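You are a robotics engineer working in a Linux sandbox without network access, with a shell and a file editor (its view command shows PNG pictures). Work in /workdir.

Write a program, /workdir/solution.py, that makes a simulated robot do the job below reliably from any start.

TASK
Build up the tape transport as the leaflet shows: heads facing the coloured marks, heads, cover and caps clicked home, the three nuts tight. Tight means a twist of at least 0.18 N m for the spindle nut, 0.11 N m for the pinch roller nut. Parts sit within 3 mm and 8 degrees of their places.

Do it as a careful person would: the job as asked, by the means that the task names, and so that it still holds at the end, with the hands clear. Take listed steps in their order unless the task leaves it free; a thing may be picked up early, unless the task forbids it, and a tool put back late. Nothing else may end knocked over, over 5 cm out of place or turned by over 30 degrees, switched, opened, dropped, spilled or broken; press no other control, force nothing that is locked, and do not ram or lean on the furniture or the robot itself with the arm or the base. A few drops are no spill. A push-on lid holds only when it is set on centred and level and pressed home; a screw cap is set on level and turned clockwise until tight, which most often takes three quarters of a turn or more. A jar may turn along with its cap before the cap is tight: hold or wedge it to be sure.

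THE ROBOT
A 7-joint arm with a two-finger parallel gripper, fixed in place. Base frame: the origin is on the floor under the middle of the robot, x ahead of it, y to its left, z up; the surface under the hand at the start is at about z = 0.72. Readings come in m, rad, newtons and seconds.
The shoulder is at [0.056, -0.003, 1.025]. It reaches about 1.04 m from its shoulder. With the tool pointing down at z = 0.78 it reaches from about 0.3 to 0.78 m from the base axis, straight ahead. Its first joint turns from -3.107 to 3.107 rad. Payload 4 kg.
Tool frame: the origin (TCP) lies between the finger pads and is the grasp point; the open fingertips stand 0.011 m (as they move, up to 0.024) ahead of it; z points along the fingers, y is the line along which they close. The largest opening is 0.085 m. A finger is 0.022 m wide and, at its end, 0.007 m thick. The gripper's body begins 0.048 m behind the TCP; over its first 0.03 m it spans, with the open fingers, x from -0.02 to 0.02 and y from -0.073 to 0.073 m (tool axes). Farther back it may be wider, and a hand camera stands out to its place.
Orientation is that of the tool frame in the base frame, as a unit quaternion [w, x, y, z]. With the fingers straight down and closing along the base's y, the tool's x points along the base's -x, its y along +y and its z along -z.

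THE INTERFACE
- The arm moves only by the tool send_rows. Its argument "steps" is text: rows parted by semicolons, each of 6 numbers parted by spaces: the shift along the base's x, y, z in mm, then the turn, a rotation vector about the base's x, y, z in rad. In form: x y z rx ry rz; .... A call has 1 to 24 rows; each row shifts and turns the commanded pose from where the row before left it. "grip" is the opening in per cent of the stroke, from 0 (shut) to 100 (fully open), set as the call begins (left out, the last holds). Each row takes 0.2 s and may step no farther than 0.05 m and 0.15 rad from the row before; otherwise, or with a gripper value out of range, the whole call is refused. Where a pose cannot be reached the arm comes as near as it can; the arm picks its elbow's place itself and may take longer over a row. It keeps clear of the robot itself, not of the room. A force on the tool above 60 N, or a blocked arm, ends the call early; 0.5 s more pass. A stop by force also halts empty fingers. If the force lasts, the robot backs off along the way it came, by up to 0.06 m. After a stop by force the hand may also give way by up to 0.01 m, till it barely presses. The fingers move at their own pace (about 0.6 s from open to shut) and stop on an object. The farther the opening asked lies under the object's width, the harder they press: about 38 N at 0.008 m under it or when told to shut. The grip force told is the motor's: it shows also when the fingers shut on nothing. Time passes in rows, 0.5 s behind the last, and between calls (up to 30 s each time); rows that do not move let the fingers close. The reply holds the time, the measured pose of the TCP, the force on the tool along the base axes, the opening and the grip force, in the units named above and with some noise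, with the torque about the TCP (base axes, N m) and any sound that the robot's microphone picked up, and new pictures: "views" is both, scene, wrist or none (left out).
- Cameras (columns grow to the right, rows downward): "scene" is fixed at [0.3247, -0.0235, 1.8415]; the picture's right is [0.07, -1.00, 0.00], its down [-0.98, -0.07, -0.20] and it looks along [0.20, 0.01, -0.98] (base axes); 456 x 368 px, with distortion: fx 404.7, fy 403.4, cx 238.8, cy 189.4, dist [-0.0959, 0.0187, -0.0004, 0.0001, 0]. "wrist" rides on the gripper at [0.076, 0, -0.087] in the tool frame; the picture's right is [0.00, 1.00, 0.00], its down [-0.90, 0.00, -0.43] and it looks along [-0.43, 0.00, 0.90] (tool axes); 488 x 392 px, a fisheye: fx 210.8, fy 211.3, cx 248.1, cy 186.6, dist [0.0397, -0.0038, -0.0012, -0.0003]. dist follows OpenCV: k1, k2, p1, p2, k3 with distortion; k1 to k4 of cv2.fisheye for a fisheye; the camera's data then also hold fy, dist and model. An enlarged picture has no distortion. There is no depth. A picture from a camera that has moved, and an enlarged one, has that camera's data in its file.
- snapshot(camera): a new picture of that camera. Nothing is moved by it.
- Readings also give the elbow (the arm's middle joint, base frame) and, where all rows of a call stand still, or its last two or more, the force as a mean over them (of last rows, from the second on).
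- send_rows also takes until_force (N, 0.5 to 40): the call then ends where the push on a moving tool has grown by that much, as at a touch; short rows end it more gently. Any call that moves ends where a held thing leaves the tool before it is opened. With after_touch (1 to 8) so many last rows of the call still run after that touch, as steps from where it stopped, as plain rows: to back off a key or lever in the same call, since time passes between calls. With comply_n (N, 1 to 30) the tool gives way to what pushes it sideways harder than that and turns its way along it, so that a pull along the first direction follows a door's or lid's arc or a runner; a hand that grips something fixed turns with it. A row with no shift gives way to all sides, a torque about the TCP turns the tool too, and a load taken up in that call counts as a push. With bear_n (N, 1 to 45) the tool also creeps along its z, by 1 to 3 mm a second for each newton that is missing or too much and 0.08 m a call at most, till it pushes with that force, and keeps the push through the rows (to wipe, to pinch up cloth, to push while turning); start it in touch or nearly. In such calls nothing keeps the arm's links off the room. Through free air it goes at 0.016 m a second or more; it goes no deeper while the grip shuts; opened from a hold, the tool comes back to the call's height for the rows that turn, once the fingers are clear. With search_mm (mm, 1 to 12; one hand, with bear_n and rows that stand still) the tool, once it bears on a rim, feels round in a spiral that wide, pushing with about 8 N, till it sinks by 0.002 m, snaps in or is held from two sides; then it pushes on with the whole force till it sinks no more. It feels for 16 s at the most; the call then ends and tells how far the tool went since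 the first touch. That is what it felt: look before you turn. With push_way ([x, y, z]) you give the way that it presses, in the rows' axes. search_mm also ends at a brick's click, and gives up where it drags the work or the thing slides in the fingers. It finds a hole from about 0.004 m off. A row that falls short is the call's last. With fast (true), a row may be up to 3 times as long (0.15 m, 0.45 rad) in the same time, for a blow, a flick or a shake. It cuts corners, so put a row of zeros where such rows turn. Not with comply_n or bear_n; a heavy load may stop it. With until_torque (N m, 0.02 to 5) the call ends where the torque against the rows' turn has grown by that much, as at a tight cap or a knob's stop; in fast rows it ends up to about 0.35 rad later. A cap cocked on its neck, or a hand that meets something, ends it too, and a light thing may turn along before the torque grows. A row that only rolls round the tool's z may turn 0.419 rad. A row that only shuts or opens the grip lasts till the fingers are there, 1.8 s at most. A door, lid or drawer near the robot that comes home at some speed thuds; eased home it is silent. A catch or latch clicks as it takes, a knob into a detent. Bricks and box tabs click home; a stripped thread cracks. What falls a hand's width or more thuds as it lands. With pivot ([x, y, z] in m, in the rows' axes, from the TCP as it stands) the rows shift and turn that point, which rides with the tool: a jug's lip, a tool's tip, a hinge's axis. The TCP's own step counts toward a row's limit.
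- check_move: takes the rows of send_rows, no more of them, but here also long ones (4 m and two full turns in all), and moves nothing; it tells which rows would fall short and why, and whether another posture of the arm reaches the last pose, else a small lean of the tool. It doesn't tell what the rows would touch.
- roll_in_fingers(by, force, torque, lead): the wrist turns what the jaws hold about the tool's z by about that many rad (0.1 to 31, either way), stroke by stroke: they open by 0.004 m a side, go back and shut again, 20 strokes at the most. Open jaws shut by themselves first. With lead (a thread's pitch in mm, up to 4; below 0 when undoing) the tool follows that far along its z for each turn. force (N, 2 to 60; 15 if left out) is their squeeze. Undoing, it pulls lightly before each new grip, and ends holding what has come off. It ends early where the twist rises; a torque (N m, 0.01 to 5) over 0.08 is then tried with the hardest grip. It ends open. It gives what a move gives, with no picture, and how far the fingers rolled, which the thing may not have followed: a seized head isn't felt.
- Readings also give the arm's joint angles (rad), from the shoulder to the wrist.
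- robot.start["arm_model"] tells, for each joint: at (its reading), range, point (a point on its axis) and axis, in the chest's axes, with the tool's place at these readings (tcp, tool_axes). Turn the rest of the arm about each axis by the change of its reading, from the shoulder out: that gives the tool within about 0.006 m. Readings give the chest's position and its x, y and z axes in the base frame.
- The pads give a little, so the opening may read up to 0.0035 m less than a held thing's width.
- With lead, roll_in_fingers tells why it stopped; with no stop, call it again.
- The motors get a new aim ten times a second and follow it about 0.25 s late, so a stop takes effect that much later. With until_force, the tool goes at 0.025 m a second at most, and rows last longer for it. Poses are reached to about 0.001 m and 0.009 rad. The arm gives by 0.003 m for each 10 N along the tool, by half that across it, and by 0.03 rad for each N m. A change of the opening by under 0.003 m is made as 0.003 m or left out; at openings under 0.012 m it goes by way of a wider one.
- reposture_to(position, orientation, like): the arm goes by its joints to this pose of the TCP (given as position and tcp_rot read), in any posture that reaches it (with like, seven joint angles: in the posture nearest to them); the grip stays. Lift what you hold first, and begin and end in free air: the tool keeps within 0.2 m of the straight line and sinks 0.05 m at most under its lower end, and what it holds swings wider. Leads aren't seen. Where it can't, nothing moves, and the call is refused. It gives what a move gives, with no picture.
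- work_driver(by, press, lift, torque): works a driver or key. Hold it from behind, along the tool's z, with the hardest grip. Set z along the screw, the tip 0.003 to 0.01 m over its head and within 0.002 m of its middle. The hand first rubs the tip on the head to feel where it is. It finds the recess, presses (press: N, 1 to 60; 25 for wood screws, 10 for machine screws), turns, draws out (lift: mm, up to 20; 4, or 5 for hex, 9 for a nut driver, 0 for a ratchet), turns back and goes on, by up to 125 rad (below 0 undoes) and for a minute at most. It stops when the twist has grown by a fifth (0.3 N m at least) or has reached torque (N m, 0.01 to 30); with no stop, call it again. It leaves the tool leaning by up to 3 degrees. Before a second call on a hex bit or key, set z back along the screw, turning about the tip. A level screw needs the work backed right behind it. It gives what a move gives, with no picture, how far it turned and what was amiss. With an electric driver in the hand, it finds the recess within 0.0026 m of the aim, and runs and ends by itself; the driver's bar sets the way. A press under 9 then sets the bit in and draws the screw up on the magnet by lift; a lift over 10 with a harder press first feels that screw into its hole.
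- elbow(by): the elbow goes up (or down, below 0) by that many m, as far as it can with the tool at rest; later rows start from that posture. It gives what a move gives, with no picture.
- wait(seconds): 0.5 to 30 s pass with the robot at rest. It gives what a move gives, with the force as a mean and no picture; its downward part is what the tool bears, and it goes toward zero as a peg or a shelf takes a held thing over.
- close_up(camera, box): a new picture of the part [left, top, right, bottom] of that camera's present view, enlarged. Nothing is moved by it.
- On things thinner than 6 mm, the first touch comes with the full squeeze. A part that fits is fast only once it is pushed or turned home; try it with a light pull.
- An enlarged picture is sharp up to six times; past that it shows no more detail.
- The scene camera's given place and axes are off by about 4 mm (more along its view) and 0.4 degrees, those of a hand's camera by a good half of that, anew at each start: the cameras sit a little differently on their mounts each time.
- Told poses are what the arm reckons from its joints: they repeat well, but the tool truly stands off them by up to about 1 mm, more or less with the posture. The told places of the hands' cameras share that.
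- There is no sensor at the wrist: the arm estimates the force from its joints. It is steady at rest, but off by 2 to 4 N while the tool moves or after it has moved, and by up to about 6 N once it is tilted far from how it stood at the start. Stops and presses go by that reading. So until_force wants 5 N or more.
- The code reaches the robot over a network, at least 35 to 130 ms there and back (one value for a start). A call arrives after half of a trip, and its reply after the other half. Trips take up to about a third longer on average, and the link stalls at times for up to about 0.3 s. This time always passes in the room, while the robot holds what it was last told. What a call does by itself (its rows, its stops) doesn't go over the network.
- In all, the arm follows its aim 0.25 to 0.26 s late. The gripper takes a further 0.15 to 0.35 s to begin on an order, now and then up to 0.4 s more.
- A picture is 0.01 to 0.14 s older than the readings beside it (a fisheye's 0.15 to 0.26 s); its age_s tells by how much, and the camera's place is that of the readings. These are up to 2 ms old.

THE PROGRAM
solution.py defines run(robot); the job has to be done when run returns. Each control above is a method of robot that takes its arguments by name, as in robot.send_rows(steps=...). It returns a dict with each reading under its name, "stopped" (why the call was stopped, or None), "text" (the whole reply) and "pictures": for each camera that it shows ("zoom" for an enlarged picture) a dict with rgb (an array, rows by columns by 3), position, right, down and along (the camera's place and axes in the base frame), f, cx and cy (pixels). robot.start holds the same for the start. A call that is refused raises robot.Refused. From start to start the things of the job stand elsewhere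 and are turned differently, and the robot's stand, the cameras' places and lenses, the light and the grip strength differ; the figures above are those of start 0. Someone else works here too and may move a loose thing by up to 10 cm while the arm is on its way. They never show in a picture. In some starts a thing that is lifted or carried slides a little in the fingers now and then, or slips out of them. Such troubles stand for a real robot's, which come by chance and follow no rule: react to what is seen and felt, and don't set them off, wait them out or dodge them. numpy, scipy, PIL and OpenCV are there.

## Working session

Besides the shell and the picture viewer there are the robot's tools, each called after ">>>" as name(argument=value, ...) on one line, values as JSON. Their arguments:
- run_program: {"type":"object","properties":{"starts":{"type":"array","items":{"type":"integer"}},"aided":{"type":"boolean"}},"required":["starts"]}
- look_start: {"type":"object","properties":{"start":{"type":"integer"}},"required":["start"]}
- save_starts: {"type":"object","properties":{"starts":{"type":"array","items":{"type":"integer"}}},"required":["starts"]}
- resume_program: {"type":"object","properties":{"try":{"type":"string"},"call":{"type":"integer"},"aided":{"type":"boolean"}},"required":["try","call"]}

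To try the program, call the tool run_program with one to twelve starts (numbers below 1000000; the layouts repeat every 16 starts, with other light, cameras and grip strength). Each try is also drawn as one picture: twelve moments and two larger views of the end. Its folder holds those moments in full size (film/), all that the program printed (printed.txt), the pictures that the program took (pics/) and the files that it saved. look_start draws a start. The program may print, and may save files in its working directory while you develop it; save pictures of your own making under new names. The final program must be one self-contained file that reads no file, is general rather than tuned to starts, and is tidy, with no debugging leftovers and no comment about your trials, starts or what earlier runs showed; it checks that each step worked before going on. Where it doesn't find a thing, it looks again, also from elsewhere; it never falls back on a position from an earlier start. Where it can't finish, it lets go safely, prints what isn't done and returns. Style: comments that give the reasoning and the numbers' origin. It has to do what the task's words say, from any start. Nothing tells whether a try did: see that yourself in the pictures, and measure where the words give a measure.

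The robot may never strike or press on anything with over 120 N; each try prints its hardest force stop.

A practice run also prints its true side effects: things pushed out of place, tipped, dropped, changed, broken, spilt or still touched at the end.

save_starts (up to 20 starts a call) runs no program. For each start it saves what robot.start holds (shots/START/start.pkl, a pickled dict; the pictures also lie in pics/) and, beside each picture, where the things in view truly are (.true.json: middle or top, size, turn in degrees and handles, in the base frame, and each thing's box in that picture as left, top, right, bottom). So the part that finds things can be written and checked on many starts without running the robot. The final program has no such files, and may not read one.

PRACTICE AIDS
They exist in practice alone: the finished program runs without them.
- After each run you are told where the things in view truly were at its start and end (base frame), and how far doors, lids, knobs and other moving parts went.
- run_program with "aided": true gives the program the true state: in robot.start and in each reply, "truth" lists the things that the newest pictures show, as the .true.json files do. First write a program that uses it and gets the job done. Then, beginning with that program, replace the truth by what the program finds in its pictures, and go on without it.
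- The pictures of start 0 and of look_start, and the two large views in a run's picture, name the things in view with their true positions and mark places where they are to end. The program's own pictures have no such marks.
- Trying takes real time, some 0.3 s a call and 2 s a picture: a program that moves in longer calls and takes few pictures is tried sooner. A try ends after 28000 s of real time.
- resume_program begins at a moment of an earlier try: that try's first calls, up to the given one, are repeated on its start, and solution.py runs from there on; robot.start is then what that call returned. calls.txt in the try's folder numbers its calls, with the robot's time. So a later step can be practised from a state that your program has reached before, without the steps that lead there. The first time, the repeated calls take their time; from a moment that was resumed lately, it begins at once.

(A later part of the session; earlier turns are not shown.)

```bash
cd /workdir/dev; cat m_geom.py m_view.py m_model.py
```

```text
import numpy as np
import cv2
from scipy.spatial.transform import Rotation

MM = 0.001
UP = np.array([0.0, 0.0, 1.0])


# ---------------------------------------------------------------- geometry

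def turn(vector):
    return Rotation.from_rotvec(vector).as_matrix()


def turn_vector(matrix):
    return Rotation.from_matrix(matrix).as_rotvec()


def unit(v):
    return v / np.maximum(np.linalg.norm(v, axis=-1, keepdims=True), 1e-12)


def angle(a, b):
    return float(np.arccos(np.clip(unit(a) @ unit(b), -1, 1)))


def swing(a, b):
    """The least turn that takes direction a to direction b."""
    axis = np.cross(a, b)
    if np.linalg.norm(axis) < 1e-9:
        axis = np.cross(a, np.roll(a, 1) + [0.1, 0.2, 0.3])
    return turn(unit(axis) * angle(a, b))


class Pose:
    """A rigid placement: points go by R, then by p."""

    def __init__(self, R=np.eye(3), p=(0, 0, 0)):
        self.R, self.p = np.array(R, float), np.array(p, float)

    def __mul__(self, other):
        return Pose(self.R @ other.R, self(other.p))

    def __call__(self, points):
        return np.asarray(points) @ self.R.T + self.p

    def inverse(self):
        return Pose(self.R.T, -self.R.T @ self.p)

    def shifted(self, by):
        return Pose(self.R, self.p + by)

    def nudged(self, step):
        """Shifted by step[:3] and turned about its own origin by step[3:]."""
        return Pose(turn(step[3:]) @ self.R, self.p + step[:3])

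    @property
    def z(self):
        return self.R[:, 2]


class Shape:
    """A thing as convex solids, which hide what is behind them, and the edges that show in a picture.

    It is described in mm and kept in m. Edges are sampled every `step` mm.
    """

    def __init__(self, step=2.0):
        self.step = step
        self.points, self.tangents = np.zeros((0, 3)), np.zeros((0, 3))
        self.solids = []      # each: outward normals, offsets
        self.bounds = []      # each solid's least and greatest corner
        self.barrels = []     # x, y, radius, z from, z to: their outline depends on the view

    def add(self, points, tangents):
        self.points = np.vstack([self.points, points * MM])
        self.tangents = np.vstack([self.tangents, np.broadcast_to(tangents, points.shape)])

    def line(self, a, b):
        a, b = np.array(a, float), np.array(b, float)
        n = max(1, int(np.linalg.norm(b - a) / self.step + 0.23))
        self.add(a + np.outer((np.arange(n) + 0.5) / n, b - a), unit(b - a))

    def loop(self, corners):
        for a, b in zip(corners, np.roll(corners, 1, 0)):
            self.line(a, b)

    def rect(self, x0, x1, y0, y1, z):
        self.loop([(x0, y0, z), (x1, y0, z), (x1, y1, z), (x0, y1, z)])

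    def ring(self, r, z, x=0, y=0):
        a = np.linspace(0, 2 * np.pi, max(8, int(2 * np.pi * r / self.step)), endpoint=False)
        self.add(np.c_[x + r * np.cos(a), y + r * np.sin(a), z + 0 * a], np.c_[-np.sin(a), np.cos(a), 0 * a])

    def prism(self, outline, z0, z1):
        """A solid without edges over a convex, anticlockwise outline."""
        outline = np.array(outline, float)
        side = unit(np.roll(outline, -1, 0) - outline)
        normals = np.vstack([np.c_[side[:, 1], -side[:, 0], 0 * side[:, 0]], UP, -UP])
        offsets = np.r_[np.sum(normals[:-2, :2] * outline, 1), z1, -z0]
        self.solids.append((normals, offsets * MM))
        self.bounds.append((np.r_[outline.min(0), z0] * MM, np.r_[outline.max(0), z1] * MM))

    def block(self, x0, x1, y0, y1, z0, z1):
        self.prism([(x0, y0), (x1, y0), (x1, y1), (x0, y1)], z0, z1)

    def box(self, x0, x1, y0, y1, z0, z1):
        self.block(x0, x1, y0, y1, z0, z1)
        self.rect(x0, x1, y0, y1, z0)
        self.rect(x0, x1, y0, y1, z1)
        for x in (x0, x1):
            for y in (y0, y1):
                self.line((x, y, z0), (x, y, z1))

    def barrel(self, r, z0, z1, x=0, y=0, rings=(0, 1)):
        """An upright cylinder; rings tells which of its ends (0 lower, 1 upper) show as edges."""
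        a = np.linspace(0, 2 * np.pi, 16, endpoint=False)
        self.prism(np.c_[x + r * np.cos(a), y + r * np.sin(a)], z0, z1)
        self.barrels.append(np.array([x, y, r, z0, z1]) * MM)
        for end in rings:
            self.ring(r, (z0, z1)[end], x, y)

    def edges(self, eye):
        """All edge points and tangents for an eye at this place in the shape's frame."""
        points, tangents = [self.points], [self.tangents]
        for x, y, r, z0, z1 in self.barrels:
            n = max(1, int((z1 - z0) / (self.step * MM) + 0.23))
            z = z0 + (z1 - z0) * (np.arange(n) + 0.5) / n
            bearing = np.arctan2(eye[1] - y, eye[0] - x)
            half = np.arccos(min(1.0, r / max(np.hypot(eye[0] - x, eye[1] - y), 1e-9)))
            for a in (bearing - half, bearing + half):
                points.append(np.c_[x + r * np.cos(a) + 0 * z, y + r * np.sin(a) + 0 * z, z])
                tangents.append(np.tile(UP, (n, 1)))
        return np.vstack(points), np.vstack(tangents)

    def hides(self, points, eye, grow=-0.12 * MM):
        """Which of the points have one of the solids, grown by this much, between them and the eye."""
        hidden = np.zeros(len(points), bool)
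        for normals, offsets in self.solids:
            here = points @ normals.T - offsets - grow
            rate = (normals @ eye - offsets - grow) - here
            at = -here / np.where(np.abs(rate) < 1e-12, 1e-12, rate)
            enter = np.where(rate < 0, at, 0).max(1)
            leave = np.where(rate >= 0, at, 1).min(1)
            hidden |= np.maximum(enter, 0) < np.minimum(leave, 1)
        return hidden

    def gap(self, centres, radii):
        """The least gap between balls and the solids (somewhat too small off a corner)."""
        least = 1.0
        for (normals, offsets), (low, high) in zip(self.solids, self.bounds):
            rough = np.linalg.norm(np.maximum(0, np.maximum(low - centres, centres - high)), axis=1)
            near = rough - radii < min(least, 0.04)
            if near.any():
                distance = (centres[near] @ normals.T - offsets).max(1)
                least = min(least, np.min(np.where(distance > 0, np.maximum(distance, rough[near]), distance) - radii[near]))
        return min(least, 0.04)
from m_geom import *


# ---------------------------------------------------------------- pictures and fitting

def camera_pose(picture):
    """The told pose of a picture's camera: x right, y down, z along the view."""
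    axes = np.array([picture["right"], picture["down"], picture["along"]], float).T
    return Pose(Rotation.from_matrix(axes).as_matrix(), picture["position"])


class View:
    """An enlarged (so undistorted) picture, its camera, and the things known to stand in the way."""

    def __init__(self, picture, camera, screens=()):
        self.rgb = np.ascontiguousarray(picture["rgb"])
        self.camera = camera
        self.f, self.centre = picture["f"], np.array([picture["cx"], picture["cy"]])
        self.screens = list(screens)
        self.tensors = {}

    def project(self, points):
        c = (points - self.camera.p) @ self.camera.R
        return c[..., :2] / np.maximum(c[..., 2:], 1e-3) * self.f + self.centre

    def rays(self, pixels):
        xy = (np.asarray(pixels, float) - self.centre) / self.f
        return unit(np.concatenate([xy, np.ones_like(xy[..., :1])], -1)) @ self.camera.R.T

    def scale(self, point):
        """Pixels per metre at this point."""
        return self.f / max((point - self.camera.p) @ self.camera.z, 0.02)

    def shows(self, points, margin=3):
        uv = self.project(points)
        seen = np.all((uv > margin) & (uv < np.array(self.rgb.shape[1::-1]) - 1 - margin), 1)
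        for shape, pose in self.screens:
            back = pose.inverse()
            seen[seen] = ~shape.hides(back(points[seen]), back(self.camera.p), 0.5 * MM)
        return seen

    def tensor(self, blur):
        """Colour gradients of the log picture (the hand's shadow scales brightness), as a double-angle vector."""
        if blur not in self.tensors:
            self.tensors[blur] = edge_tensor(np.log(self.rgb.astype(np.float32) + 12), blur)
        return self.tensors[blur]


def edge_tensor(image, blur):
    smooth = cv2.GaussianBlur(image, (0, 0), blur)
    gx, gy = (cv2.Sobel(smooth, cv2.CV_32F, dx, 1 - dx) * (blur / 3.2) for dx in (1, 0))
    return np.dstack([(gx * gx - gy * gy).mean(2), 2 * (gx * gy).mean(2)])


def sample(image, pixels):
    pixels = np.asarray(pixels, np.float32)
    flat = pixels.reshape(-1, 1, 2) if pixels.ndim == 2 else pixels
    out = cv2.remap(image, flat, None, cv2.INTER_LINEAR, borderMode=cv2.BORDER_REPLICATE)
    return out.reshape(pixels.shape[:-1] + image.shape[2:])


def outline(shape, pose, view):
    """The edge points of a placed shape that this view shows: indices, places, pixels, normals in the picture."""
    eye = pose.inverse()(view.camera.p)
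    points, tangents = shape.edges(eye)
    index = np.flatnonzero(~shape.hides(points, eye))
    index = index[view.shows(pose(points[index]))]
    world = pose(points[index])
    uv = view.project(world)
    along = view.project(world + 1e-4 * tangents[index] @ pose.R.T) - uv
    # An edge that points at the camera has no direction in the picture.
    keep = np.linalg.norm(along, axis=1) > 0.25e-4 * view.scale(pose.p)
    along = unit(along[keep])
    return index[keep], world[keep], uv[keep], np.c_[-along[:, 1], along[:, 0]]


def nearest_edges(view, uv, normal, reach):
    """For each point the offset (px) along its normal to the likeliest edge within reach, and that edge's quality."""
    blur = 1.2 if reach < 9 else 2.0
    s = np.arange(-np.ceil(reach) - 1, np.ceil(reach) + 2)
    grid = uv[:, None] + s[None, :, None] * normal[:, None]
    side = np.c_[normal[:, 1], -normal[:, 0]][:, None] * 2 * blur
    tensor = sum(sample(view.tensor(blur), grid + k * side) for k in (-1, 0, 1)) / 3
    double = np.c_[normal[:, 0] ** 2 - normal[:, 1] ** 2, 2 * normal[:, 0] * normal[:, 1]]
    aligned = np.einsum("nsk,nk->ns", tensor, double)
    # The step in log brightness, less what runs more than some 20 degrees askew.
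    step = np.sqrt(np.maximum(3 * aligned - 2 * np.linalg.norm(tensor, axis=2), 0))
    left, mid, right = step[:, :-2], step[:, 1:-1], step[:, 2:]
    quality = np.where((mid >= left) & (mid > right), mid ** 2 / (mid ** 2 + 0.05 ** 2), 0)
    best = np.argmax(quality * (1 + 0.15 * np.log(mid + 0.05)) * np.exp(-(s[1:-1] / reach) ** 2), 1)
    pick = (np.arange(len(uv)), best)
    fine = 0.5 * (left[pick] - right[pick]) / np.minimum(left[pick] - 2 * mid[pick] + right[pick], -1e-9)
    return s[1:-1][best] + np.clip(fine, -0.5, 0.5), quality[pick]
from m_view import *


# ---------------------------------------------------------------- the kit
# All sizes are in mm and were measured by fitting these outlines to close pictures.
# Deck frame: origin in the middle of its plate, x from the coloured marks to the reels, z up.

BLOCK_TOP = 8.0
SLOTS = {"erase head": (-56, 52), "record head": (-56, 22), "play head": (-56, -8)}
COVER_PLACE = (-56, 22)
GUIDE_POSTS = [(-50, 124), (-36, -126)]
PINCH_POST = (-74, -70)
SPINDLES = [(52, 82), (52, -82)]
COLLAR_TOP = 3.5
GUIDE_TOP, PINCH_TOP, SPINDLE_TOP, PIN_TOP = 27.5, 29.0, 31.0, 22.0
BOARD_LEVEL, DESK_LEVEL = -40.0, -52.0
HOLDER = (98, 132, -336, -192)


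def deck_shape():
    s = Shape(2.5)
    s.block(-105, 105, -150, 150, BOARD_LEVEL, 0)
    s.rect(22.8, 37.2, -18.15, 18.15, 0)
    for side in (-1, 1):
        s.block(-107, 107, *sorted((side * 150, side * 160)), BOARD_LEVEL, 1)
        s.line((-105, side * 150.1, 0.9), (105, side * 150.1, 0.9))
        s.barrel(3, BLOCK_TOP, PIN_TOP - 1, -56, 22 + side * 50.5, rings=())
        s.ring(1.9, PIN_TOP, -56, 22 + side * 50.5)
    s.block(-76, -36, -36, 80, 0, BLOCK_TOP)
    s.rect(-76, -36, -36, 80, BLOCK_TOP)
    for x, y in SLOTS.values():
        s.rect(x - 3.25, x + 3.25, y - 6.25, y + 6.25, BLOCK_TOP)
        s.rect(-88.13, -79.87, y - 12.2, y + 12.2, 0)
    for x, y in SPINDLES:
        s.ring(40.1, 0, x, y)
    posts = [(at, 8, 3, GUIDE_TOP) for at in GUIDE_POSTS] + [(at, 12, 4, SPINDLE_TOP) for at in SPINDLES]
    for at, collar, radius, top in posts + [(PINCH_POST, 9, 3, PINCH_TOP), ((-51, -70), 6, 3, 19.5)]:
        s.barrel(collar - 0.07, 0, 2.8, *at, rings=(0,))
        s.barrel(radius, 2.8, top - 1, *at, rings=())
        s.ring(radius - 1.05, top, *at)
    return s


def board_shape():
    """The work board with its slotted head rest, in the deck's frame."""
    s = Shape(6)
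    s.block(-120, 200, -380, 380, DESK_LEVEL, BOARD_LEVEL)
    s.rect(-120, 200, -380, 380, BOARD_LEVEL)
    s.block(*HOLDER, BOARD_LEVEL, BOARD_LEVEL + 10)
    s.rect(*HOLDER, BOARD_LEVEL + 10)
    return s


def slab(*sides):
    s = Shape(8)
    s.box(*sides)
    return s


DECK, BOARD = deck_shape(), board_shape()
DESK = slab(-900, 900, -1500, 1500, DESK_LEVEL - 50, DESK_LEVEL)
LEAFLET = slab(0, 60, -205, 205, 0, 320)
LEAFLET_ON_DECK = Pose(turn([0, np.radians(35), 0]), np.array([220, 0, DESK_LEVEL]) * MM)


# ---------------------------------------------------------------- the hand

PAD_HALF, PAD_THICK, PAD_LENGTH = 11 * MM, 8 * MM, 37.5 * MM
STROKE = 0.085


def tip_ahead(opening):
    """How far the fingertips stand ahead of the TCP: they swing on a link of 57.5 mm, 11 mm ahead when open."""
    return np.sqrt(0.0575 ** 2 - (opening / 2 - 0.0057) ** 2) - 0.033


def hand_balls(opening):
    """The hand as balls in the tool frame (x, y, z, radius), fine at the fingertips and coarse behind."""
    half, tip = opening / 2 / MM, tip_ahead(opening) / MM
    balls = []

    def bar(xs, a, b, radius, n):
        for x in xs:
            for y, z in np.linspace(a, b, n):
                balls.extend([(x, y, z, radius), (x, -y, z, radius)])

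    for y in (half + 1, half + 4, half + 7):
        bar(np.linspace(-10, 10, 7), (y, tip - 1), (y, tip - 1), 1, 1)
    bar((-9, -3, 3, 9), (half + 2, tip - 4), (half + 2, tip - 36), 2, 9)
    bar((-9, -3, 3, 9), (half + 6, tip - 4), (half + 6, tip - 36), 2, 9)
    bar((-3, 3), (half + 8, tip - 22), (half + 25.5, tip - 51), 6, 6)
    bar((-13, 0, 13), (half + 7.5, tip - 44.5), (13.2, -77.5), 7, 7)
    knuckle = 0.8 * (1 - opening / STROKE)
    outer = (30.6 + 31.5 * np.cos(knuckle) + 4.1 * np.sin(knuckle), -83.5 + 31.5 * np.sin(knuckle) - 4.1 * np.cos(knuckle))
    bar((-7, 7), (half + 25.5, tip - 51), outer, 8, 6)
    bar((0,), (20, -88), (45, -85), 20, 2)
    balls += [(0, 0, z, 45) for z in range(-115, -320, -25)]
    # The hand camera on its bracket, and the housing on the wrist above it.
    bar((82,), (10, -102), (10, -102), 22, 1)
    bar((55,), (8, -118), (8, -118), 18, 1)
    bar((66,), (22, -168), (22, -168), 28, 1)
    bar((-44,), (8, -98), (8, -118), 22, 2)
    return np.array(balls) * MM


def finger_shape(opening):
    """What the fingers hide from the hand's camera, in the tool frame."""
    s, half, tip = Shape(), opening / 2 / MM, tip_ahead(opening) / MM
    for side in (-1, 1):
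        s.block(-11, 11, *sorted((side * (half + 0.5), side * (half + 8))), tip - 37.5, tip)
        s.block(-9, 9, *sorted((side * (half + 8), side * (half + 32))), tip - 60, tip - 15)
        s.block(-20, 20, *sorted((side * max(half - 14, 1), side * 73)), -85, tip - 39)
    s.block(-38, 38, -45, 45, -150, -66)
    return s
```

```bash
cd /workdir/dev; cat m_arm.py m_fit.py
```

```text
from m_model import *


# ---------------------------------------------------------------- the arm

DOWN = np.diag([-1.0, 1.0, -1.0])
STILL = np.zeros(6)


class Setback(Exception):
    """A step didn't go as planned; the caller looks again and retries."""


class Arm:
    """Moves the tool and tells which poses it can take."""

    def __init__(self, robot):
        self.robot = robot
        model = robot.start["arm_model"]
        joints = np.array(model["point"])
        self.shoulder = np.array(robot.start["chest position"]) + joints[1] + [0, -joints[1][1], 0]
        self.upper, self.fore, self.hand = np.linalg.norm(np.diff([*joints[1:6:2], model["tcp"]], axis=0), axis=1)
        self.heard = ""
        self.note(robot.start)

    def note(self, reply):
        w, x, y, z = reply["tcp_rot"]
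        self.reply = reply
        self.pose = Pose(Rotation.from_quat([x, y, z, w]).as_matrix(), reply["position"])
        self.opening = reply["gripper_width"]
        self.force = np.array(reply.get("mean force", reply["contact_force"]))
        self.heard += reply["text"]
        return reply

    def posture(self, position, direction):
        """For an elbow-up arm with the tool along this direction: the wrist's distance, its bend and its bending axis."""
        span = position - self.hand * direction - self.shoulder
        distance = np.linalg.norm(span, axis=-1, keepdims=True)
        out = span / distance
        dip = np.arccos(np.clip((self.fore ** 2 + distance ** 2 - self.upper ** 2) / (2 * self.fore * distance), -1, 1))
        forearm = out * np.cos(dip) - unit(UP - out * out[..., 2:]) * np.sin(dip)
        bend = np.arccos(np.clip(np.sum(forearm * direction, -1), -1, 1))
        return distance[..., 0], bend, unit(np.cross(forearm, direction))

    def roll(self, R, position):
        """The last joint's angle in that posture."""
        axis = self.posture(position, R[..., 2])[2]
        return np.arctan2(np.sum(np.cross(axis, R[..., 1]) * R[..., 2], -1), -np.sum(axis * R[..., 1], -1))

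    def reaches(self, R, position, spare=0.0):
        """Within reach, with the elbow and the wrist clear of their straight positions and stops (2.04 and 3.05 rad)."""
        distance, bend, _ = self.posture(position, R[..., 2])
        return ((distance < self.upper + self.fore - 0.012 - spare) & (distance > 0.27) & (bend > 0.4) & (bend < 1.9)
                & (np.abs(self.roll(R, position)) < 2.55))

    def rows(self, rows, grip=None, **options):
        """Sends rows (m, rad) in as many calls as it takes, up to the first stop."""
        if grip is not None:
            options["grip"] = float(np.clip(100 * grip / STROKE, 0, 100))
        rows = np.array(rows) * [1000, 1000, 1000, 1, 1, 1]
        for first in range(0, len(rows), 24):
            steps = "; ".join(" ".join(f"{x:.5f}" for x in row) for row in rows[first:first + 24])
            if self.note(self.robot.send_rows(steps=steps, **options))["stopped"]:
                break
        return self.reply["stopped"]

    def rest(self, rows=2, **options):
        return self.rows([STILL] * rows, **options)

    def follow(self, poses, step=0.035, rest=0, **options):
        """Goes through the poses on straight lines."""
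        rows, last = [], self.pose
        for pose in poses:
            row = np.r_[pose.p - last.p, turn_vector(pose.R @ last.R.T)]
            n = int(max(np.linalg.norm(row[:3]) / step, np.linalg.norm(row[3:]) / 0.145)) + 1
            rows += [row / n] * n
            last = pose
        return self.rows(rows + [STILL] * rest, **options)

    def settle(self, pose, within=0.4 * MM, tries=4):
        """The joints stick by about half a millimetre, so small errors are asked for again till they are gone."""
        for _ in range(tries):
            if np.linalg.norm(pose.p - self.pose.p) < within and np.linalg.norm(turn_vector(pose.R @ self.pose.R.T)) < 0.012:
                break
            if self.follow([pose], rest=1):
                raise Setback("the hand was stopped while settling")

    def between(self, goal):
        """Poses from here to the goal that turn the last joint evenly, so that it never runs into its stop."""
        start = self.pose
        roll = self.roll(start.R, start.p)
        roll += 2 * np.pi * np.round((self.reply["joint angles"][6] - roll) / (2 * np.pi))
        end = self.roll(goal.R, goal.p)
        n = int(max(np.linalg.norm(goal.p - start.p) / 0.03, (abs(end - roll) + angle(start.z, goal.z)) / 0.135)) + 1
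        poses = []
        for share in np.arange(1, n) / n:
            position = start.p + share * (goal.p - start.p)
            z = unit(start.z + share * (goal.z - start.z))
            y = -turn(-z * (roll + share * (end - roll))) @ self.posture(position, z)[2]
            poses.append(Pose(np.c_[np.cross(y, z), y, z], position))
        return poses + [goal]
from m_arm import *


def refine(shape, pose, views, reaches, trust=(0.01, 0.3)):
    """Pulls a pose onto the edges in the views, searching within each of the reaches (m) in turn.

    trust is how far (m, rad) the first pose may be off; it holds what the pictures leave open.
    """
    first, hold = pose, np.repeat(trust, 3) ** -2.0 if len(trust) == 2 else np.array(trust) ** -2.0
    for reach in reaches:
        off = np.r_[pose.p - first.p, turn_vector(pose.R @ first.R.T)]
        H, g = np.diag(hold), -hold * off
        for view in views:
            J, miss, weight = edge_terms(shape, pose, view, reach)
            H += J.T @ (J * weight[:, None])
            g += J.T @ (miss * weight)
        pose = pose.nudged(np.linalg.solve(H, g))
    return pose


def edge_terms(shape, pose, view, reach):
    """How each edge point moves across its edge with a nudge of the pose, how far it is off (m), and its weight."""
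    _, points, uv, normal = outline(shape, pose, view)
    if not len(points):
        return np.zeros((0, 6)), np.zeros(0), np.zeros(0)
    depth = (points - view.camera.p) @ view.camera.z
    reach_px = max(1.5, reach * view.f / depth.mean())
    offset, quality = nearest_edges(view, uv, normal, reach_px)
    across = np.c_[normal, -np.sum(normal * (uv - view.centre), 1) / view.f] @ view.camera.R.T
    noise = 0.25 * MM + 0.5 * depth / view.f
    weight = quality / (1 + (offset / (0.4 * reach_px)) ** 2) / noise ** 2
    return np.c_[across, np.cross(points - pose.p, across)], offset * depth / view.f, weight


def support(shape, pose, view):
    """For each edge point that should show, how well (0 to 1) the picture has an edge there."""
    _, _, uv, normal = outline(shape, pose, view)
    if not len(uv):
        return np.zeros(0)
    slack = max(1.0, 0.45 * MM * view.scale(pose.p))
    offset, quality = nearest_edges(view, uv, normal, 1.5 * slack)
    return quality * np.exp(-(offset / slack) ** 2)


def plan_view(view, frame, xs, ys, level):
    """The picture laid onto a level of the frame (rows along x, columns along y), and where it shows that level."""
    grid = frame(np.stack(np.broadcast_arrays(xs[:, None], ys[None, :], level), -1))
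    return sample(view.rgb, view.project(grid)), view.shows(grid.reshape(-1, 3)).reshape(grid.shape[:2])


def edge_field(rgb, blur=0.8, spread=0.7):
    """Edge directions with strengths levelled, so that a faint outline counts like a bright one."""
    tensor = edge_tensor(np.log(rgb.astype(np.float32) + 12), blur)
    return cv2.GaussianBlur(tensor / (np.linalg.norm(tensor, axis=2, keepdims=True) + 0.06 ** 2), (0, 0), spread)


def stencil(cells, normal, size):
    """Edge points (in cells, as column and row) drawn as a field like edge_field's."""
    field = np.zeros((size, size, 2), np.float32)
    column, row = np.clip(np.round(cells).astype(int), 0, size - 1).T
    np.add.at(field, (row, column), np.c_[normal[:, 0] ** 2 - normal[:, 1] ** 2, 2 * normal[:, 0] * normal[:, 1]])
    return field


def spot_deck(view, level):
    """The deck's pose from one wide view, trying every turn of its flat markings at this level."""
    cell, half = 3 * MM, 65
    middle = view.camera.p
    xs, ys = (middle[k] + np.arange(-170, 171) * cell for k in (0, 1))
    rgb, seen = plan_view(view, Pose(), xs, ys, level)
    field = edge_field(rgb) * seen[..., None].astype(np.float32)
    flat = DECK.points[:, 2] < 10 * MM
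    found = []
    for yaw in np.radians(np.arange(0, 360, 2)):
        R = turn(UP * yaw)
        points, along = DECK.points[flat] @ R.T, DECK.tangents[flat] @ R.T
        match = cv2.matchTemplate(field, stencil(points[:, 1::-1] / cell + half, along[:, :2] * [-1, 1], 2 * half + 1),
                                  cv2.TM_CCORR)
        _, best, _, (column, row) = cv2.minMaxLoc(match)
        found.append((best, Pose(R, (xs[row + half], ys[column + half], level))))
    return refine(DECK, max(found, key=lambda f: f[0])[1], [view], np.array([6, 4, 3, 2]) * MM, (0.01,) * 3 + (1e-3, 1e-3, 0.1))


def fit_mount(views, deck, reaches):
    """The deck's pose, and how the hand camera truly sits against its told pose, from views with varied hand poses.

    Each view also has six unknowns of its own, as the told poses are off by some tenths of a millimetre.
    """
    told, mount, own = [view.camera for view in views], Pose(), np.zeros((len(views), 6))
    spread = np.r_[[0.02] * 3, [0.05] * 3, [0.005] * 3, [0.01] * 3, np.tile([0.3 * MM] * 3 + [5e-4] * 3, len(views))]
    for reach in reaches:
        H, g = np.diag(spread ** -2.0), -np.r_[np.zeros(12), own.ravel()] / spread ** 2
        for i, view in enumerate(views):
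            view.camera = (told[i] * mount).nudged(own[i])
            J, miss, weight = edge_terms(DECK, deck, view, reach)
            by_camera = -np.c_[J[:, :3], J[:, 3:] + np.cross(deck.p - view.camera.p, J[:, :3])]
            full = np.zeros((len(J), len(g)))
            full[:, :6], full[:, 12 + 6 * i:18 + 6 * i] = J, by_camera
            full[:, 6:12] = np.c_[by_camera[:, :3] @ told[i].R, by_camera[:, 3:] @ told[i].R]
            H += full.T @ (full * weight[:, None])
            g += full.T @ (miss * weight)
        step = np.linalg.solve(H, g)
        deck, mount = deck.nudged(step[:6]), mount.nudged(step[6:12])
        own += step[12:].reshape(-1, 6)
    return deck, mount
```

```bash
cd /workdir/dev; cat m_bench.py tap.py collect.py; cat meas_parts2.py | head -120
```

```text
from m_fit import *


# ---------------------------------------------------------------- the bench: what stands where, moving and looking

def facing(yaw, lean=(0, 0, 0)):
    """The tool pointing down, turned by yaw and then leant by a rotation vector."""
    return turn(lean) @ turn(UP * yaw) @ DOWN


class Bench:
    def __init__(self, robot):
        self.robot, self.arm = robot, Arm(robot)
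        self.lens = robot.start["pictures"]["wrist"]
        self.told_camera = self.arm.pose.inverse() * camera_pose(self.lens)
        self.mount = Pose()
        self.deck = None
        self.parts = []
        self.cords = None

    # -- room to move

    def fixtures(self):
        if self.deck is None:
            return []
        return [(DESK, self.deck), (BOARD, self.deck), (DECK, self.deck), (LEAFLET, self.deck * LEAFLET_ON_DECK)]

    def obstacles(self, but=None):
        return self.fixtures() + [(part.kind.shape, part.pose) for part in self.parts if part is not but]

    def clearance(self, balls, pose, obstacles):
        """The least gap between the balls, placed at this pose, and the obstacles."""
        centres, gap = pose(balls[:, :3]), 1.0
        for shape, place in obstacles:
            gap = min(gap, shape.gap((centres - place.p) @ place.R, balls[:, 3]))
        return gap

    def travel(self, goal, grip=None, load=None, but=None, rest=1):
        """Goes to a pose in free air, rising over what is in the way by no more than it takes."""
        arm = self.arm
        balls = hand_balls(arm.opening if grip is None else max(grip, arm.opening))
        balls = balls if load is None else np.vstack([balls, load])
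        obstacles = self.obstacles(but)
        poses = [arm.pose] + arm.between(goal)
        ends = [self.clearance(balls, pose, obstacles) for pose in (poses[0], poses[-1])]
        lifts = []
        for pose in poses:
            # Loose things stand up to 30 mm high and may have been moved, so the middle of a way is kept above that.
            away = [np.linalg.norm(pose.p - end.p) + 0.1 * np.linalg.norm(turn_vector(pose.R @ end.R.T))
                    for end in (poses[0], poses[-1])]
            wanted = min(0.014, *(gap - MM + 0.3 * d for gap, d in zip(ends, away)))
            lift = 0.0
            if self.deck is not None:
                lowest = np.min(pose(balls[:, :3])[:, 2] - balls[:, 3])
                lift = np.clip(self.deck.p[2] - 0.004 - lowest, 0, min(away))
            while lift < 0.2 and self.clearance(balls, pose.shifted(UP * lift), obstacles) < wanted:
                lift += 0.006
            lifts.append(lift)
        padded = np.r_[0, lifts, 0]
        lifts = np.max([padded[:-2], padded[1:-1], padded[2:]], 0)
        way = [pose.shifted(UP * lift) for pose, lift in zip(poses, lifts)]
        stopped = arm.follow(way[0 if lifts[0] > 0 else 1:] + ([goal] if lifts[-1] > 0 else []), 0.045, rest, grip=grip)
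        if stopped or np.linalg.norm(arm.pose.p - goal.p) > 0.012:
            raise Setback(f"the hand didn't arrive ({stopped})")

    # -- looking

    def look(self, point, radius):
        """An enlarged picture from the hand's camera of what lies within the radius of a point."""
        lens = self.lens
        c = (self.arm.pose * self.told_camera).inverse()(point)
        corners = (c[:2] + radius * np.array([[-1, -1], [1, -1], [1, 1], [-1, 1]])) / max(c[2], 0.03)
        r = np.linalg.norm(corners, axis=1, keepdims=True)
        theta = np.arctan(r)
        bent = theta * (1 + sum(k * theta ** (2 * i + 2) for i, k in enumerate(lens["dist"][:4])))
        uv = corners / r * bent * [lens["f"], lens["fy"]] + [lens["cx"], lens["cy"]]
        uv = np.clip(uv, 0, lens["rgb"].shape[1::-1])
        box = [int(v) for v in np.r_[np.floor(uv.min(0)), np.ceil(uv.max(0))]]
        picture = self.robot.close_up(camera="wrist", box=box)["pictures"]["zoom"]
        told = camera_pose(picture)
        view = View(picture, told * self.mount)
        view.tool = told * self.told_camera.inverse()
        view.screens = [(finger_shape(self.arm.opening), view.tool)]
        return view

    def vantage(self, point, eye, within=0.45):
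        """A hand pose that has the camera at the eye and the point in free view within this angle of its axis, or None."""
        arm, outward = self.arm, unit(np.cross(eye, UP))
        turns = np.array([facing(yaw, outward * lean) for lean in np.radians([0, 15, 30, 45, -15])
                          for yaw in np.radians(np.arange(0, 360, 15))])
        places = eye - turns @ self.told_camera.p
        sight = unit(point - eye) @ turns
        # The fingers come into view 25 degrees from the tool's axis, on the side away from the camera.
        fine = arm.reaches(turns, places, 0.005) & (sight @ self.told_camera.z > np.cos(within)) & (sight[:, 0] > -0.35)
        cost = np.abs(arm.roll(turns, places) - arm.reply["joint angles"][6]) + 2 * np.linalg.norm(turns[:, :, 2] - arm.pose.z, axis=1)
        balls, obstacles = hand_balls(STROKE), self.obstacles()
        for i in sorted(np.flatnonzero(fine), key=lambda i: cost[i])[:12]:
            if self.clearance(balls, Pose(turns[i], places[i]), obstacles) > 0.02:
                return Pose(turns[i], places[i])
        return None

    def look_from(self, point, offset, radius, grip=None):
        """Looks at a point from this offset, or from as near to it as the arm gets."""
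        inward = -unit(point * [1, 1, 0])
        for pull in np.arange(0, 0.3, 0.02):
            pose = self.vantage(point, point + offset + pull * inward, 0.6)
            if pose is not None:
                self.travel(pose, grip, rest=2)
                view = self.look(point, radius)
                view.screens += self.fixtures()[2:]
                return view
        raise Setback("no place to look from")

    def find_deck(self):
        """Finds the deck from high up, then measures it and the camera's mount from five hand poses."""
        level = 0.772   # the desk is told to be at about 0.72; the plate lies 52 mm above it
        for y in (0.05, 0.3, -0.2):
            view = self.look_from(np.array([0.55, y, level]), np.array([-0.03, 0, 0.36]), 0.33, STROKE)
            deck = spot_deck(view, level)
            if support(DECK, deck, view).mean() > 0.4:
                break
        else:
            raise Setback("the deck isn't in sight")
        self.deck, views = deck, []
        middle = deck(np.array([-25, 0, 0]) * MM)
        bearing = np.arctan2(middle[1], middle[0])
        # Half turns of the hand show the mount's error across the tool, opposite leans its error along it.
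        for yaw, lean in np.radians([(90, -20), (90, 25), (180, 25), (270, 25), (270, -20)]):
            R = facing(bearing + yaw) @ turn([0, lean, 0])
            sight = R @ unit(self.told_camera.z + [0.2, 0, 0])
            self.travel(Pose(R, middle - 0.22 * sight - R @ self.told_camera.p), STROKE, rest=3)
            views.append(self.look(middle, 0.115))
        self.deck, self.mount = fit_mount(views, deck, np.array([5, 4, 3, 2, 1.5, 1, 0.7, 0.5]) * MM)
        if min(support(DECK, self.deck, view).mean() for view in views) < 0.4:
            raise Setback("the deck doesn't match its pictures")

    def overview(self, stations):
        """Views from above of the desk around these places (deck frame, mm)."""
        return [self.look_from(self.deck(np.array([x, y, BOARD_LEVEL]) * MM), np.array([-0.02, 0, 0.33]), 0.19, 0.012)
                for x, y in stations]

    def close_views(self, point, radius):
        """Three views of a thing, from directions some 30 degrees apart."""
        out = unit(point * [1, 1, 0])
        side = np.cross(UP, out)
        height = 0.17 + radius
        offsets = [height * (UP + 0.3 * side - 0.1 * out), height * (UP - 0.5 * out), height * (UP - 0.3 * side - 0.1 * out)]
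        if (self.arm.pose.p - point) @ side < 0:
            offsets.reverse()
        return [self.look_from(point, offset, radius + 0.025, 0.06) for offset in offsets]


STATIONS = [(x, y) for k, y in enumerate(range(-400, 401, 200)) for x in (-200, -20, 160)[::(-1) ** k]]
"""dev wrapper around the robot: logs calls to log.txt, keeps truth"""
import time,numpy as np
SKIP=('time','position','tcp_rot','contact_force','wrist_torque','gripper_width','grasp_force','joint angles','elbow','chest position','chest axes',"joints allow a turn about the tool's z of",'mean force','mean torque')
class Tap:
    def __init__(s,robot):
        s._r=robot; s.start=robot.start; s.Refused=robot.Refused; s.f=open('log.txt','w',buffering=1); s.n=0; s.t0=time.time(); s.truth=robot.start.get('truth'); s.last=time.time()
    def say(s,*a): print('#',*a,file=s.f)
    def __getattr__(s,name):
        def call(**k):
            t=time.time(); o=getattr(s._r,name)(**k); s.n+=1
            if o.get('truth'): s.truth=o['truth']
            kk={a:(round(b,2) if isinstance(b,float) else b) for a,b in k.items() if a!='steps'}
            if 'steps' in k:
                R=np.array([[float(x) for x in r.split()] for r in k['steps'].split(';')]); kk['n']=len(R); kk['d']=R.sum(0).round(2).tolist()
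            m=f"{s.n} [{t-s.t0:.0f}s cpu{t-s.last:.1f}] {name} {kk}"
            if 'position' in o: m+=f" -> {o['position']} F{o['contact_force']} w{o['gripper_width']} g{o['grasp_force']} j7={o['joint angles'][6]} "+' | '.join(l for l in o['text'].split('\n') if l.split(':')[0] not in SKIP)
            print(m,file=s.f); s.last=time.time(); return o
        return call
import sys; sys.path.insert(0,'/workdir/dev')
from m_bench import *
from tap import Tap
import pickle
def run(robot):
    robot=Tap(robot); b=Bench(robot)
    T={}
    def keep():
        for t in robot.truth: T.setdefault((t['name'],tuple(np.round(t['centre'],2))),t)
    keep()
    b.find_deck()
    print(b.deck.p.round(4),turn_vector(b.deck.R).round(4),b.mount.p.round(4))
    ov=[]
    for st in STATIONS: ov+=b.overview([st]); keep()
    close=[]
    for t in sorted(T.values(),key=lambda t:t['centre'][1]):
        if not any(k in t['name'] for k in ('head','roller','nut','reel')): continue
        close.append((t,b.close_views(np.array(t['centre']),t['size'][0]*.55)))
    for v in ov+[v for t,vs in close for v in vs]: v.tensors={}
    pickle.dump(dict(deck=b.deck,mount=b.mount,ov=ov,close=close,truth=list(T.values())),open('data.pkl','wb'))
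from measure import *
eye,eye2=pickle.load(open('eyes.pkl','rb'))
L=pickle.load(open('/workdir/runs/005_start0/log.pkl','rb')); L2=pickle.load(open('/workdir/runs/006_start2/log.pkl','rb'))
ims=[]
def run(name,build,par,pose,idx,show,L=L,eye=eye,posefree=(0,1,2),fix=()):
    print(name); pics=[L[i][1] for i in idx]
    _,pose,_,_=bundle(build,par,[],pose,pics,eye,reaches=(2,2,1.5,1),posefree=posefree)
    par,pose,_,views=bundle(build,par,[k for k in par if k not in fix],pose,pics,eye,reaches=(1.5,1.5,1,1,.7,.5,.5),posefree=posefree)
    for i in show: ims.append(draw(views[i],build(par),pose))
def head(p):
    s=Shape(1.5); s.box(p['f'],p['b'],-p['w'],p['w'],0,p['h']); s.box(-p['tx'],p['tx'],-p['ty'],p['ty'],-p['tz'],0)
    a=np.radians(np.linspace(-90,90,11)); arc=[(p['f']-p['st']-p['bulge']*np.cos(t),-p['fw']*np.sin(t)) for t in a]
    s.prism([(p['f'],p['fw'])]+arc+[(p['f'],-p['fw'])],p['z0'],p['z1'])
    for z in (p['z0'],p['z1']):
        for u,v in zip(arc[:-1],arc[1:]): s.line((*u,z),(*v,z))
    return s
R=turn([0,0,np.radians(-79+180)])@np.array([[1,0,0],[0,0,1],[0,-1,0.]])@np.eye(3)
# tab points to +x (approx), face to -y
t=np.radians(-4); Z=np.array([-np.cos(t),-np.sin(t),0]); X=np.array([-np.sin(t),np.cos(t),0]); R=np.array([X,np.cross(Z,X),Z]).T
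run('head',head,dict(f=-8,b=10,w=9,h=21.5,tx=2.8,ty=5.8,tz=7,st=1,bulge=4,fw=8.8,z0=.5,z1=21),Pose(R,[.677,-.161,.7415]),range(0,5),(0,1,3,4),posefree=(0,1,2,5))
def guide(p):
    s=Shape(1.5); s.barrel(p['r'],0,p['a']); s.barrel(p['ri'],p['a'],p['h']-p['a'],rings=()); s.barrel(p['r'],p['h']-p['a'],p['h']); s.ring(p['b1'],p['h']); s.ring(p['b2'],p['h']-1); return s
run('guide',guide,dict(r=12.5,a=2.5,ri=10.5,h=16,b1=4.4,b2=3.4),Pose(p=[.678,-.303,.7325]),range(6,10),(0,3))
def pinch(p):
    s=Shape(1.5); s.barrel(p['r'],0,p['h']); s.ring(p['rb'],p['hb']); s.ring(p['b1'],p['hb']); return s
run('pinch',pinch,dict(r=17,h=15,rb=8,hb=16,b1=4.4),Pose(p=[.646,-.252,.7325]),range(10,15),(0,4))
def nut(p):
    s=Shape(1.5); s.barrel(p['r'],0,p['h']-.5,rings=(0,)); s.ring(p['rt'],p['h']); s.ring(p['b1'],p['h']); return s
run('pnut',nut,dict(r=11.4,h=13,rt=11,b1=3.5),Pose(p=[.530,-.311,.7325]),range(15,21),(0,4))
run('snut',nut,dict(r=14,h=13,rt=13.5,b1=4.5),Pose(p=[.422,.380,.7205]),range(38,45),(0,4))
def cap(p):
    s=Shape(1.5); s.barrel(p['r'],0,p['h1']); s.ring(p['rt'],p['h']); return s
run('cap',cap,dict(r=9,h=12,rt=7.5,h1=10.5),Pose(p=[.43,-.213,.7205]),range(21,28),(0,4))
def reel(p):
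    s=Shape(2); s.barrel(p['r'],0,p['h1']); s.ring(p['ro'],p['h2']); s.ring(p['ri'],p['h2']); s.barrel(p['rh'],p['h1'],p['h'],rings=(1,)); s.ring(p['b1'],p['h']); return s
run('reel',reel,dict(r=27,h1=10,h2=10.4,ro=26,ri=15,rh=13,h=16,b1=4.6),Pose(p=[.648,.327,.7325]),range(34,38),(0,3))
def cover(p):
    s=Shape(3); s.block(-p['w'],p['w'],-p['l'],p['l'],p['lip'],p['h']); s.rect(-p['w'],p['w'],-p['l'],p['l'],p['h']-.5); s.rect(p['s0'],p['s1'],-p['sl'],p['sl'],p['h'])
    s.line((-p['w2'],-p['pi'],p['lip']),(-p['w2'],p['pi'],p['lip']))
    for k in (-1,1):
        y=sorted((k*p['pi'],k*p['po'])); s.box(-p['w2'],-p['w2']+p['pd'],y[0],y[1],0,p['h']-3)
    return s
run('cover',cover,dict(w=19,l=58,h=28.5,lip=18,s0=-15,s1=-10,sl=50,w2=19,pi=44,po=58,pd=10),Pose(p=[.698,.365,.7325]),range(70,78),(0,2,4,6),L2,eye2,(0,1,2,5))
def pad(p):
    s=Shape(2)
    for k in (-1,1):
        y=sorted((k*p['i'],k*(p['i']+p['t']))); s.block(-p['x'],p['x'],y[0],y[1],p['tip']-37.5,p['tip'])
        s.line((p['x'],k*p['i'],p['tip']-30),(p['x'],k*p['i'],p['tip'])); s.line((-p['x'],k*p['i'],p['tip']-30),(-p['x'],k*p['i'],p['tip']));  s.line((-p['x'],k*p['i'],p['tip']),(p['x'],k*p['i'],p['tip'])); s.line((p['x'],y[0],p['tip']),(p['x'],y[1],p['tip']))
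    return s
for i in range(78,83):
    w=L2[i][6]*1000; tip=11+np.sqrt(57.5**2-(w/2-5.7)**2)-44; print(w,tip,L2[i][2])
    run('pad',pad,dict(i=w/2,t=7,x=11,tip=tip),Pose(L2[i][3],L2[i][2]),[i],(0,) if i in(79,81) else (),L2,eye2,())
sheet(ims,5,'/workdir/v/a.png',390)
```

View /workdir/start0/pics/000_scene.png

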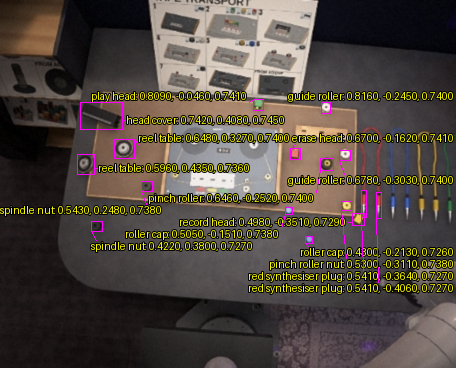

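```bash
cd /workdir; cat dev/measure.py dev/sheet.py dev/t_mosaic.py; ls runs/009_start3 runs/009_start3/pics; cat runs/009_start3/log.txt | cut -c1-250; cat runs/009_start3/pics/00*zoom*.json | head -40
```

```text
"""bundle adjustment for shape measurement (dev only)"""
import pickle
from m_view import *
from sheet import sheet
def bundle(build,par,free,pose,pics,eye,fit_eye=False,reaches=(3,2,1.5,1,1,.7,.5,.5,.4,.4),posefree=(0,1,2,3,4,5),viewsig=(.3e-3,.0005),screens=None):
    par=dict(par); eye=np.array(eye,float); told=[camera_pose(p) for p in pics]; dv=np.zeros((len(pics),6))
    views=[View(p,t) for p,t in zip(pics,told)]
    if screens:
        for v,s in zip(views,screens): v.screens=s
    def cam(i,e,d): return (told[i]*Pose(turn(e[3:6]),e[:3])).nudged(d)
    for reach in reaches:
        sh=build(par); rows=[];res=[];W=[]
        nf=len(free); n=nf+6+7+6*len(pics)
        shs=[build({**par,k:par[k]+1e-3}) for k in free]
        for i,v in enumerate(views):
            v.camera=cam(i,eye,dv[i]); v.f=pics[i]['f']*(1+eye[6])
            idx,w,uv,nr=outline(sh,pose,v)
            if len(idx)==0: continue
            sc=v.scale(w.mean(0))/1000
            off,q=nearest_edges(v,uv,nr,max(2,reach*sc))
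            J=np.zeros((len(idx),n)); e=pose.inverse()(v.camera.p); loc=sh.edges(e)[0][idx]
            d=lambda u:((u-uv)*nr).sum(1)/sc
            for k,s2 in enumerate(shs):
                P=s2.edges(e)[0]
                if len(P)==len(sh.edges(e)[0]): J[:,k]=d(v.project(pose(P[idx])))/1e-3
            c0=v.camera
            for k in range(6):
                dd=np.zeros(7); dd[k]=1e-6
                J[:,nf+k]=d(v.project(pose.nudged(dd[:6])(loc)))/1e-6
                v.camera=cam(i,eye+dd,dv[i]); J[:,nf+6+k]=d(v.project(w))/1e-6
                v.camera=cam(i,eye,dv[i]+dd[:6]); J[:,nf+13+6*i+k]=d(v.project(w))/1e-6
                v.camera=c0
            J[:,nf+12]=((uv-v.centre)*nr).sum(1)/sc
            r=off/sc; rows.append(J);res.append(r);W.append(q/(1+(r/(reach*.35))**2))
        J=np.vstack(rows);r=np.concatenate(res);W=np.concatenate(W)/.15**2/4
        sig=np.r_[[1.0]*nf,[(.01 if k<3 else .1) if k in posefree else 1e-9 for k in range(6)],([.005]*3+[.01]*3+[fit_eye-1+1e-9]) if fit_eye else [1e-9]*7,np.tile([viewsig[0]]*3+[viewsig[1]]*3,len(pics))]
        x0=np.r_[np.zeros(nf+13),dv.ravel()]
        H=J.T@(J*W[:,None])+np.diag(1/sig**2); dx=np.linalg.solve(H,J.T@(W*r)-x0/sig**2)
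        for k,name in enumerate(free): par[name]+=dx[k]
        pose=pose.nudged(dx[nf:nf+6]); eye+=dx[nf+6:nf+13]; dv+=dx[nf+13:].reshape(-1,6)
    sd=np.sqrt(np.diag(np.linalg.inv(H)))
    print('med res mm %.3f'%np.median(abs(r)),'pose',pose.p.round(4),np.degrees(turn_vector(pose.R)).round(2),'dv rms',(dv.std(0)*1000).round(2))
    if fit_eye: print('eye',list(eye.round(5)),(sd[nf+6:nf+13]*1000).round(2))
    print(', '.join(f'{k}={par[k]:.2f}'+('?' if sd[i]>.1 else '') for i,k in enumerate(free)))
    return par,pose,eye,views
def draw(v,shape,pose,k=1,gain=True):
    im=v.rgb[:,:,::-1].astype('f4')
    if gain: im=255*(im/max(np.percentile(im,99),1)).clip(0,1)**.7
    im=cv2.resize(im.astype('u1'),None,fx=k,fy=k,interpolation=cv2.INTER_CUBIC)
    if pose is not None:
        for u in outline(shape,pose,v)[2]: cv2.circle(im,tuple((((u+.5)*k-.5)*16).astype(int)),16,(0,255,0),-1,cv2.LINE_AA,4)
    return im
import sys,pickle,cv2,numpy as np
def sheet(ims,cols,out,size=None,labels=None):
    H=max(i.shape[0] for i in ims); W=max(i.shape[1] for i in ims)
    L=[]
    for k,i in enumerate(ims):
        c=np.zeros((H,W,3),np.uint8); c[:i.shape[0],:i.shape[1]]=i
        if size: c=cv2.resize(c,(size,int(size*H/W)),interpolation=cv2.INTER_AREA if size<W else cv2.INTER_CUBIC)
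        if labels: cv2.putText(c,str(labels[k]),(3,14),0,.45,(0,255,255),1)
        L.append(c)
    while len(L)%cols: L.append(L[0]*0)
    cv2.imwrite(out,np.vstack([np.hstack(L[i:i+cols]) for i in range(0,len(L),cols)]))
if __name__=='__main__':
    log=pickle.load(open(sys.argv[1]+'/log.pkl','rb'))
    sel=log if len(sys.argv)<5 else [log[int(i)] for i in sys.argv[4].split(',')]
    sheet([l[1]['rgb'][:,:,::-1] for l in sel],int(sys.argv[2]),'v/a.png',int(sys.argv[3]) or None,[l[0] for l in sel])
import sys
from measure import *
from m_bench import *
d=pickle.load(open(sys.argv[1]+'/data.pkl','rb'))
xs=np.arange(330,-380,-1)*MM; ys=np.arange(600,-600,-1)*MM
acc=0;W=0
for v in d['ov']:
    rgb,seen=plan_view(v,d['deck'],xs,ys,-.04)
    c=d['deck'].inverse()(v.camera.p); w=seen*np.exp(-((xs[:,None]-c[0])**2+(ys[None]-c[1])**2)/.04**2)+seen*1e-30
    acc=acc+rgb*w[...,None]; W=W+w
im=(acc/np.maximum(W,1e-40)[...,None]).astype('u1')[:,:,::-1].copy()
x0,x1,y0,y1=HOLDER; cv2.rectangle(im,(600-y0,330-x0),(600-y1,330-x1),(0,255,0)); cv2.rectangle(im,(220,130),(980,450),(0,255,0))
ims=[v.rgb[:,:,::-1] for t,vs in d['close'] if t['tilt'] not in (0,90) for v in vs][:12]
sheet(ims,6,'/workdir/v/b.png',200)
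cv2.imwrite('/workdir/v/a.png',np.vstack([im,cv2.imread('/workdir/v/b.png')]))
runs/009_start3:
calls.txt
film
film.png
log.txt
pics
printed.txt
solution.py

runs/009_start3/pics:
000_scene.json
000_scene.png
000_wrist.json
000_wrist.png
002_zoom.json
002_zoom.png
006_zoom.json
006_zoom.png
009_zoom.json
009_zoom.png
012_zoom.json
012_zoom.png
015_zoom.json
015_zoom.png
017_zoom.json
017_zoom.png
1 [0s cpu0.0] send_rows {'grip': 100.0, 'n': 9, 'd': [78.22, -170.43, 43.85, 0.0, 0.0, -0.78]} -> [0.5731, -0.0028, 1.045] F[-1.4, -1.8, -2.6] w0.0852 g0.0 j7=2.162 
2 [1s cpu0.0] close_up {'camera': 'wrist', 'box': [96, 0, 414, 283]}
3 [3s cpu1.0] send_rows {'grip': 100.0, 'n': 24, 'd': [-20.04, 16.87, -116.37, 0.25, 0.48, -3.12]} -> [0.5539, 0.0146, 0.9297] F[0.3, -0.6, 0.1] w0.0852 g0.1 j7=-0.471 
4 [5s cpu0.0] send_rows {'grip': 100.0, 'n': 8, 'd': [-4.18, 3.52, -24.24, 0.04, 0.22, -0.65]} -> [0.5498, 0.018, 0.9054] F[-1.5, -3.1, 2.2] w0.0852 g0.2 j7=-1.009 
5 [6s cpu0.0] close_up {'camera': 'wrist', 'box': [147, 57, 351, 250]}
6 [7s cpu0.0] send_rows {'grip': 100.0, 'n': 17, 'd': [-8.08, 94.91, -21.08, -0.78, -0.07, 0.0]} -> [0.5418, 0.113, 0.8845] F[-1.6, -1.7, -0.7] w0.0852 g0.1 j7=-1.85 
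7 [9s cpu0.0] close_up {'camera': 'wrist', 'box': [146, 58, 350, 251]}
8 [11s cpu0.0] send_rows {'grip': 100.0, 'n': 24, 'd': [-66.98, -76.87, -0.18, 0.18, 0.01, 1.58]} -> [0.4743, 0.0351, 0.885] F[-0.8, -0.7, 0.2] w0.0852 g0.1 j7=-0.237 
9 [13s cpu0.0] close_up {'camera': 'wrist', 'box': [146, 58, 349, 251]}
10 [14s cpu0.0] send_rows {'grip': 100.0, 'n': 24, 'd': [77.3, -65.88, -0.68, 0.2, -0.01, 1.57]} -> [0.5521, -0.0299, 0.8846] F[-1.3, -2.2, 0.4] w0.0852 g0.1 j7=1.517 
11 [16s cpu0.0] close_up {'camera': 'wrist', 'box': [146, 59, 349, 252]}
12 [18s cpu0.0] send_rows {'grip': 100.0, 'n': 17, 'd': [-7.66, 94.44, 19.78, -0.79, -0.05, 0.01]} -> [0.5447, 0.0638, 0.9042] F[0.4, -1.9, -0.4] w0.0852 g0.2 j7=0.82 
13 [19s cpu0.0] close_up {'camera': 'wrist', 'box': [146, 58, 350, 251]}
{"position": [0.5199, 0.0504, 1.1324], "right": [0.7063, 0.7079, 0.0025], "down": [0.6387, -0.6387, 0.4292], "along": [0.3054, -0.3015, -0.9032], "f": 144.4, "cx": 178.1, "cy": 309.6, "age_s": 0.204}{"position": [0.5577, -0.0829, 0.9616], "right": [-0.9971, -0.0758, -0.0034], "down": [-0.0554, 0.6975, 0.7145], "along": [-0.0518, 0.7126, -0.6996], "f": 410.6, "cx": 241.3, "cy": 330.5, "age_s": 0.223}{"position": [0.5447, 0.0808, 0.9958], "right": [-0.9972, -0.0745, 0.0033], "down": [-0.0744, 0.9971, 0.0134], "along": [-0.0043, 0.0131, -0.9999], "f": 411.5, "cx": 244.2, "cy": 327.8, "age_s": 0.204}
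```

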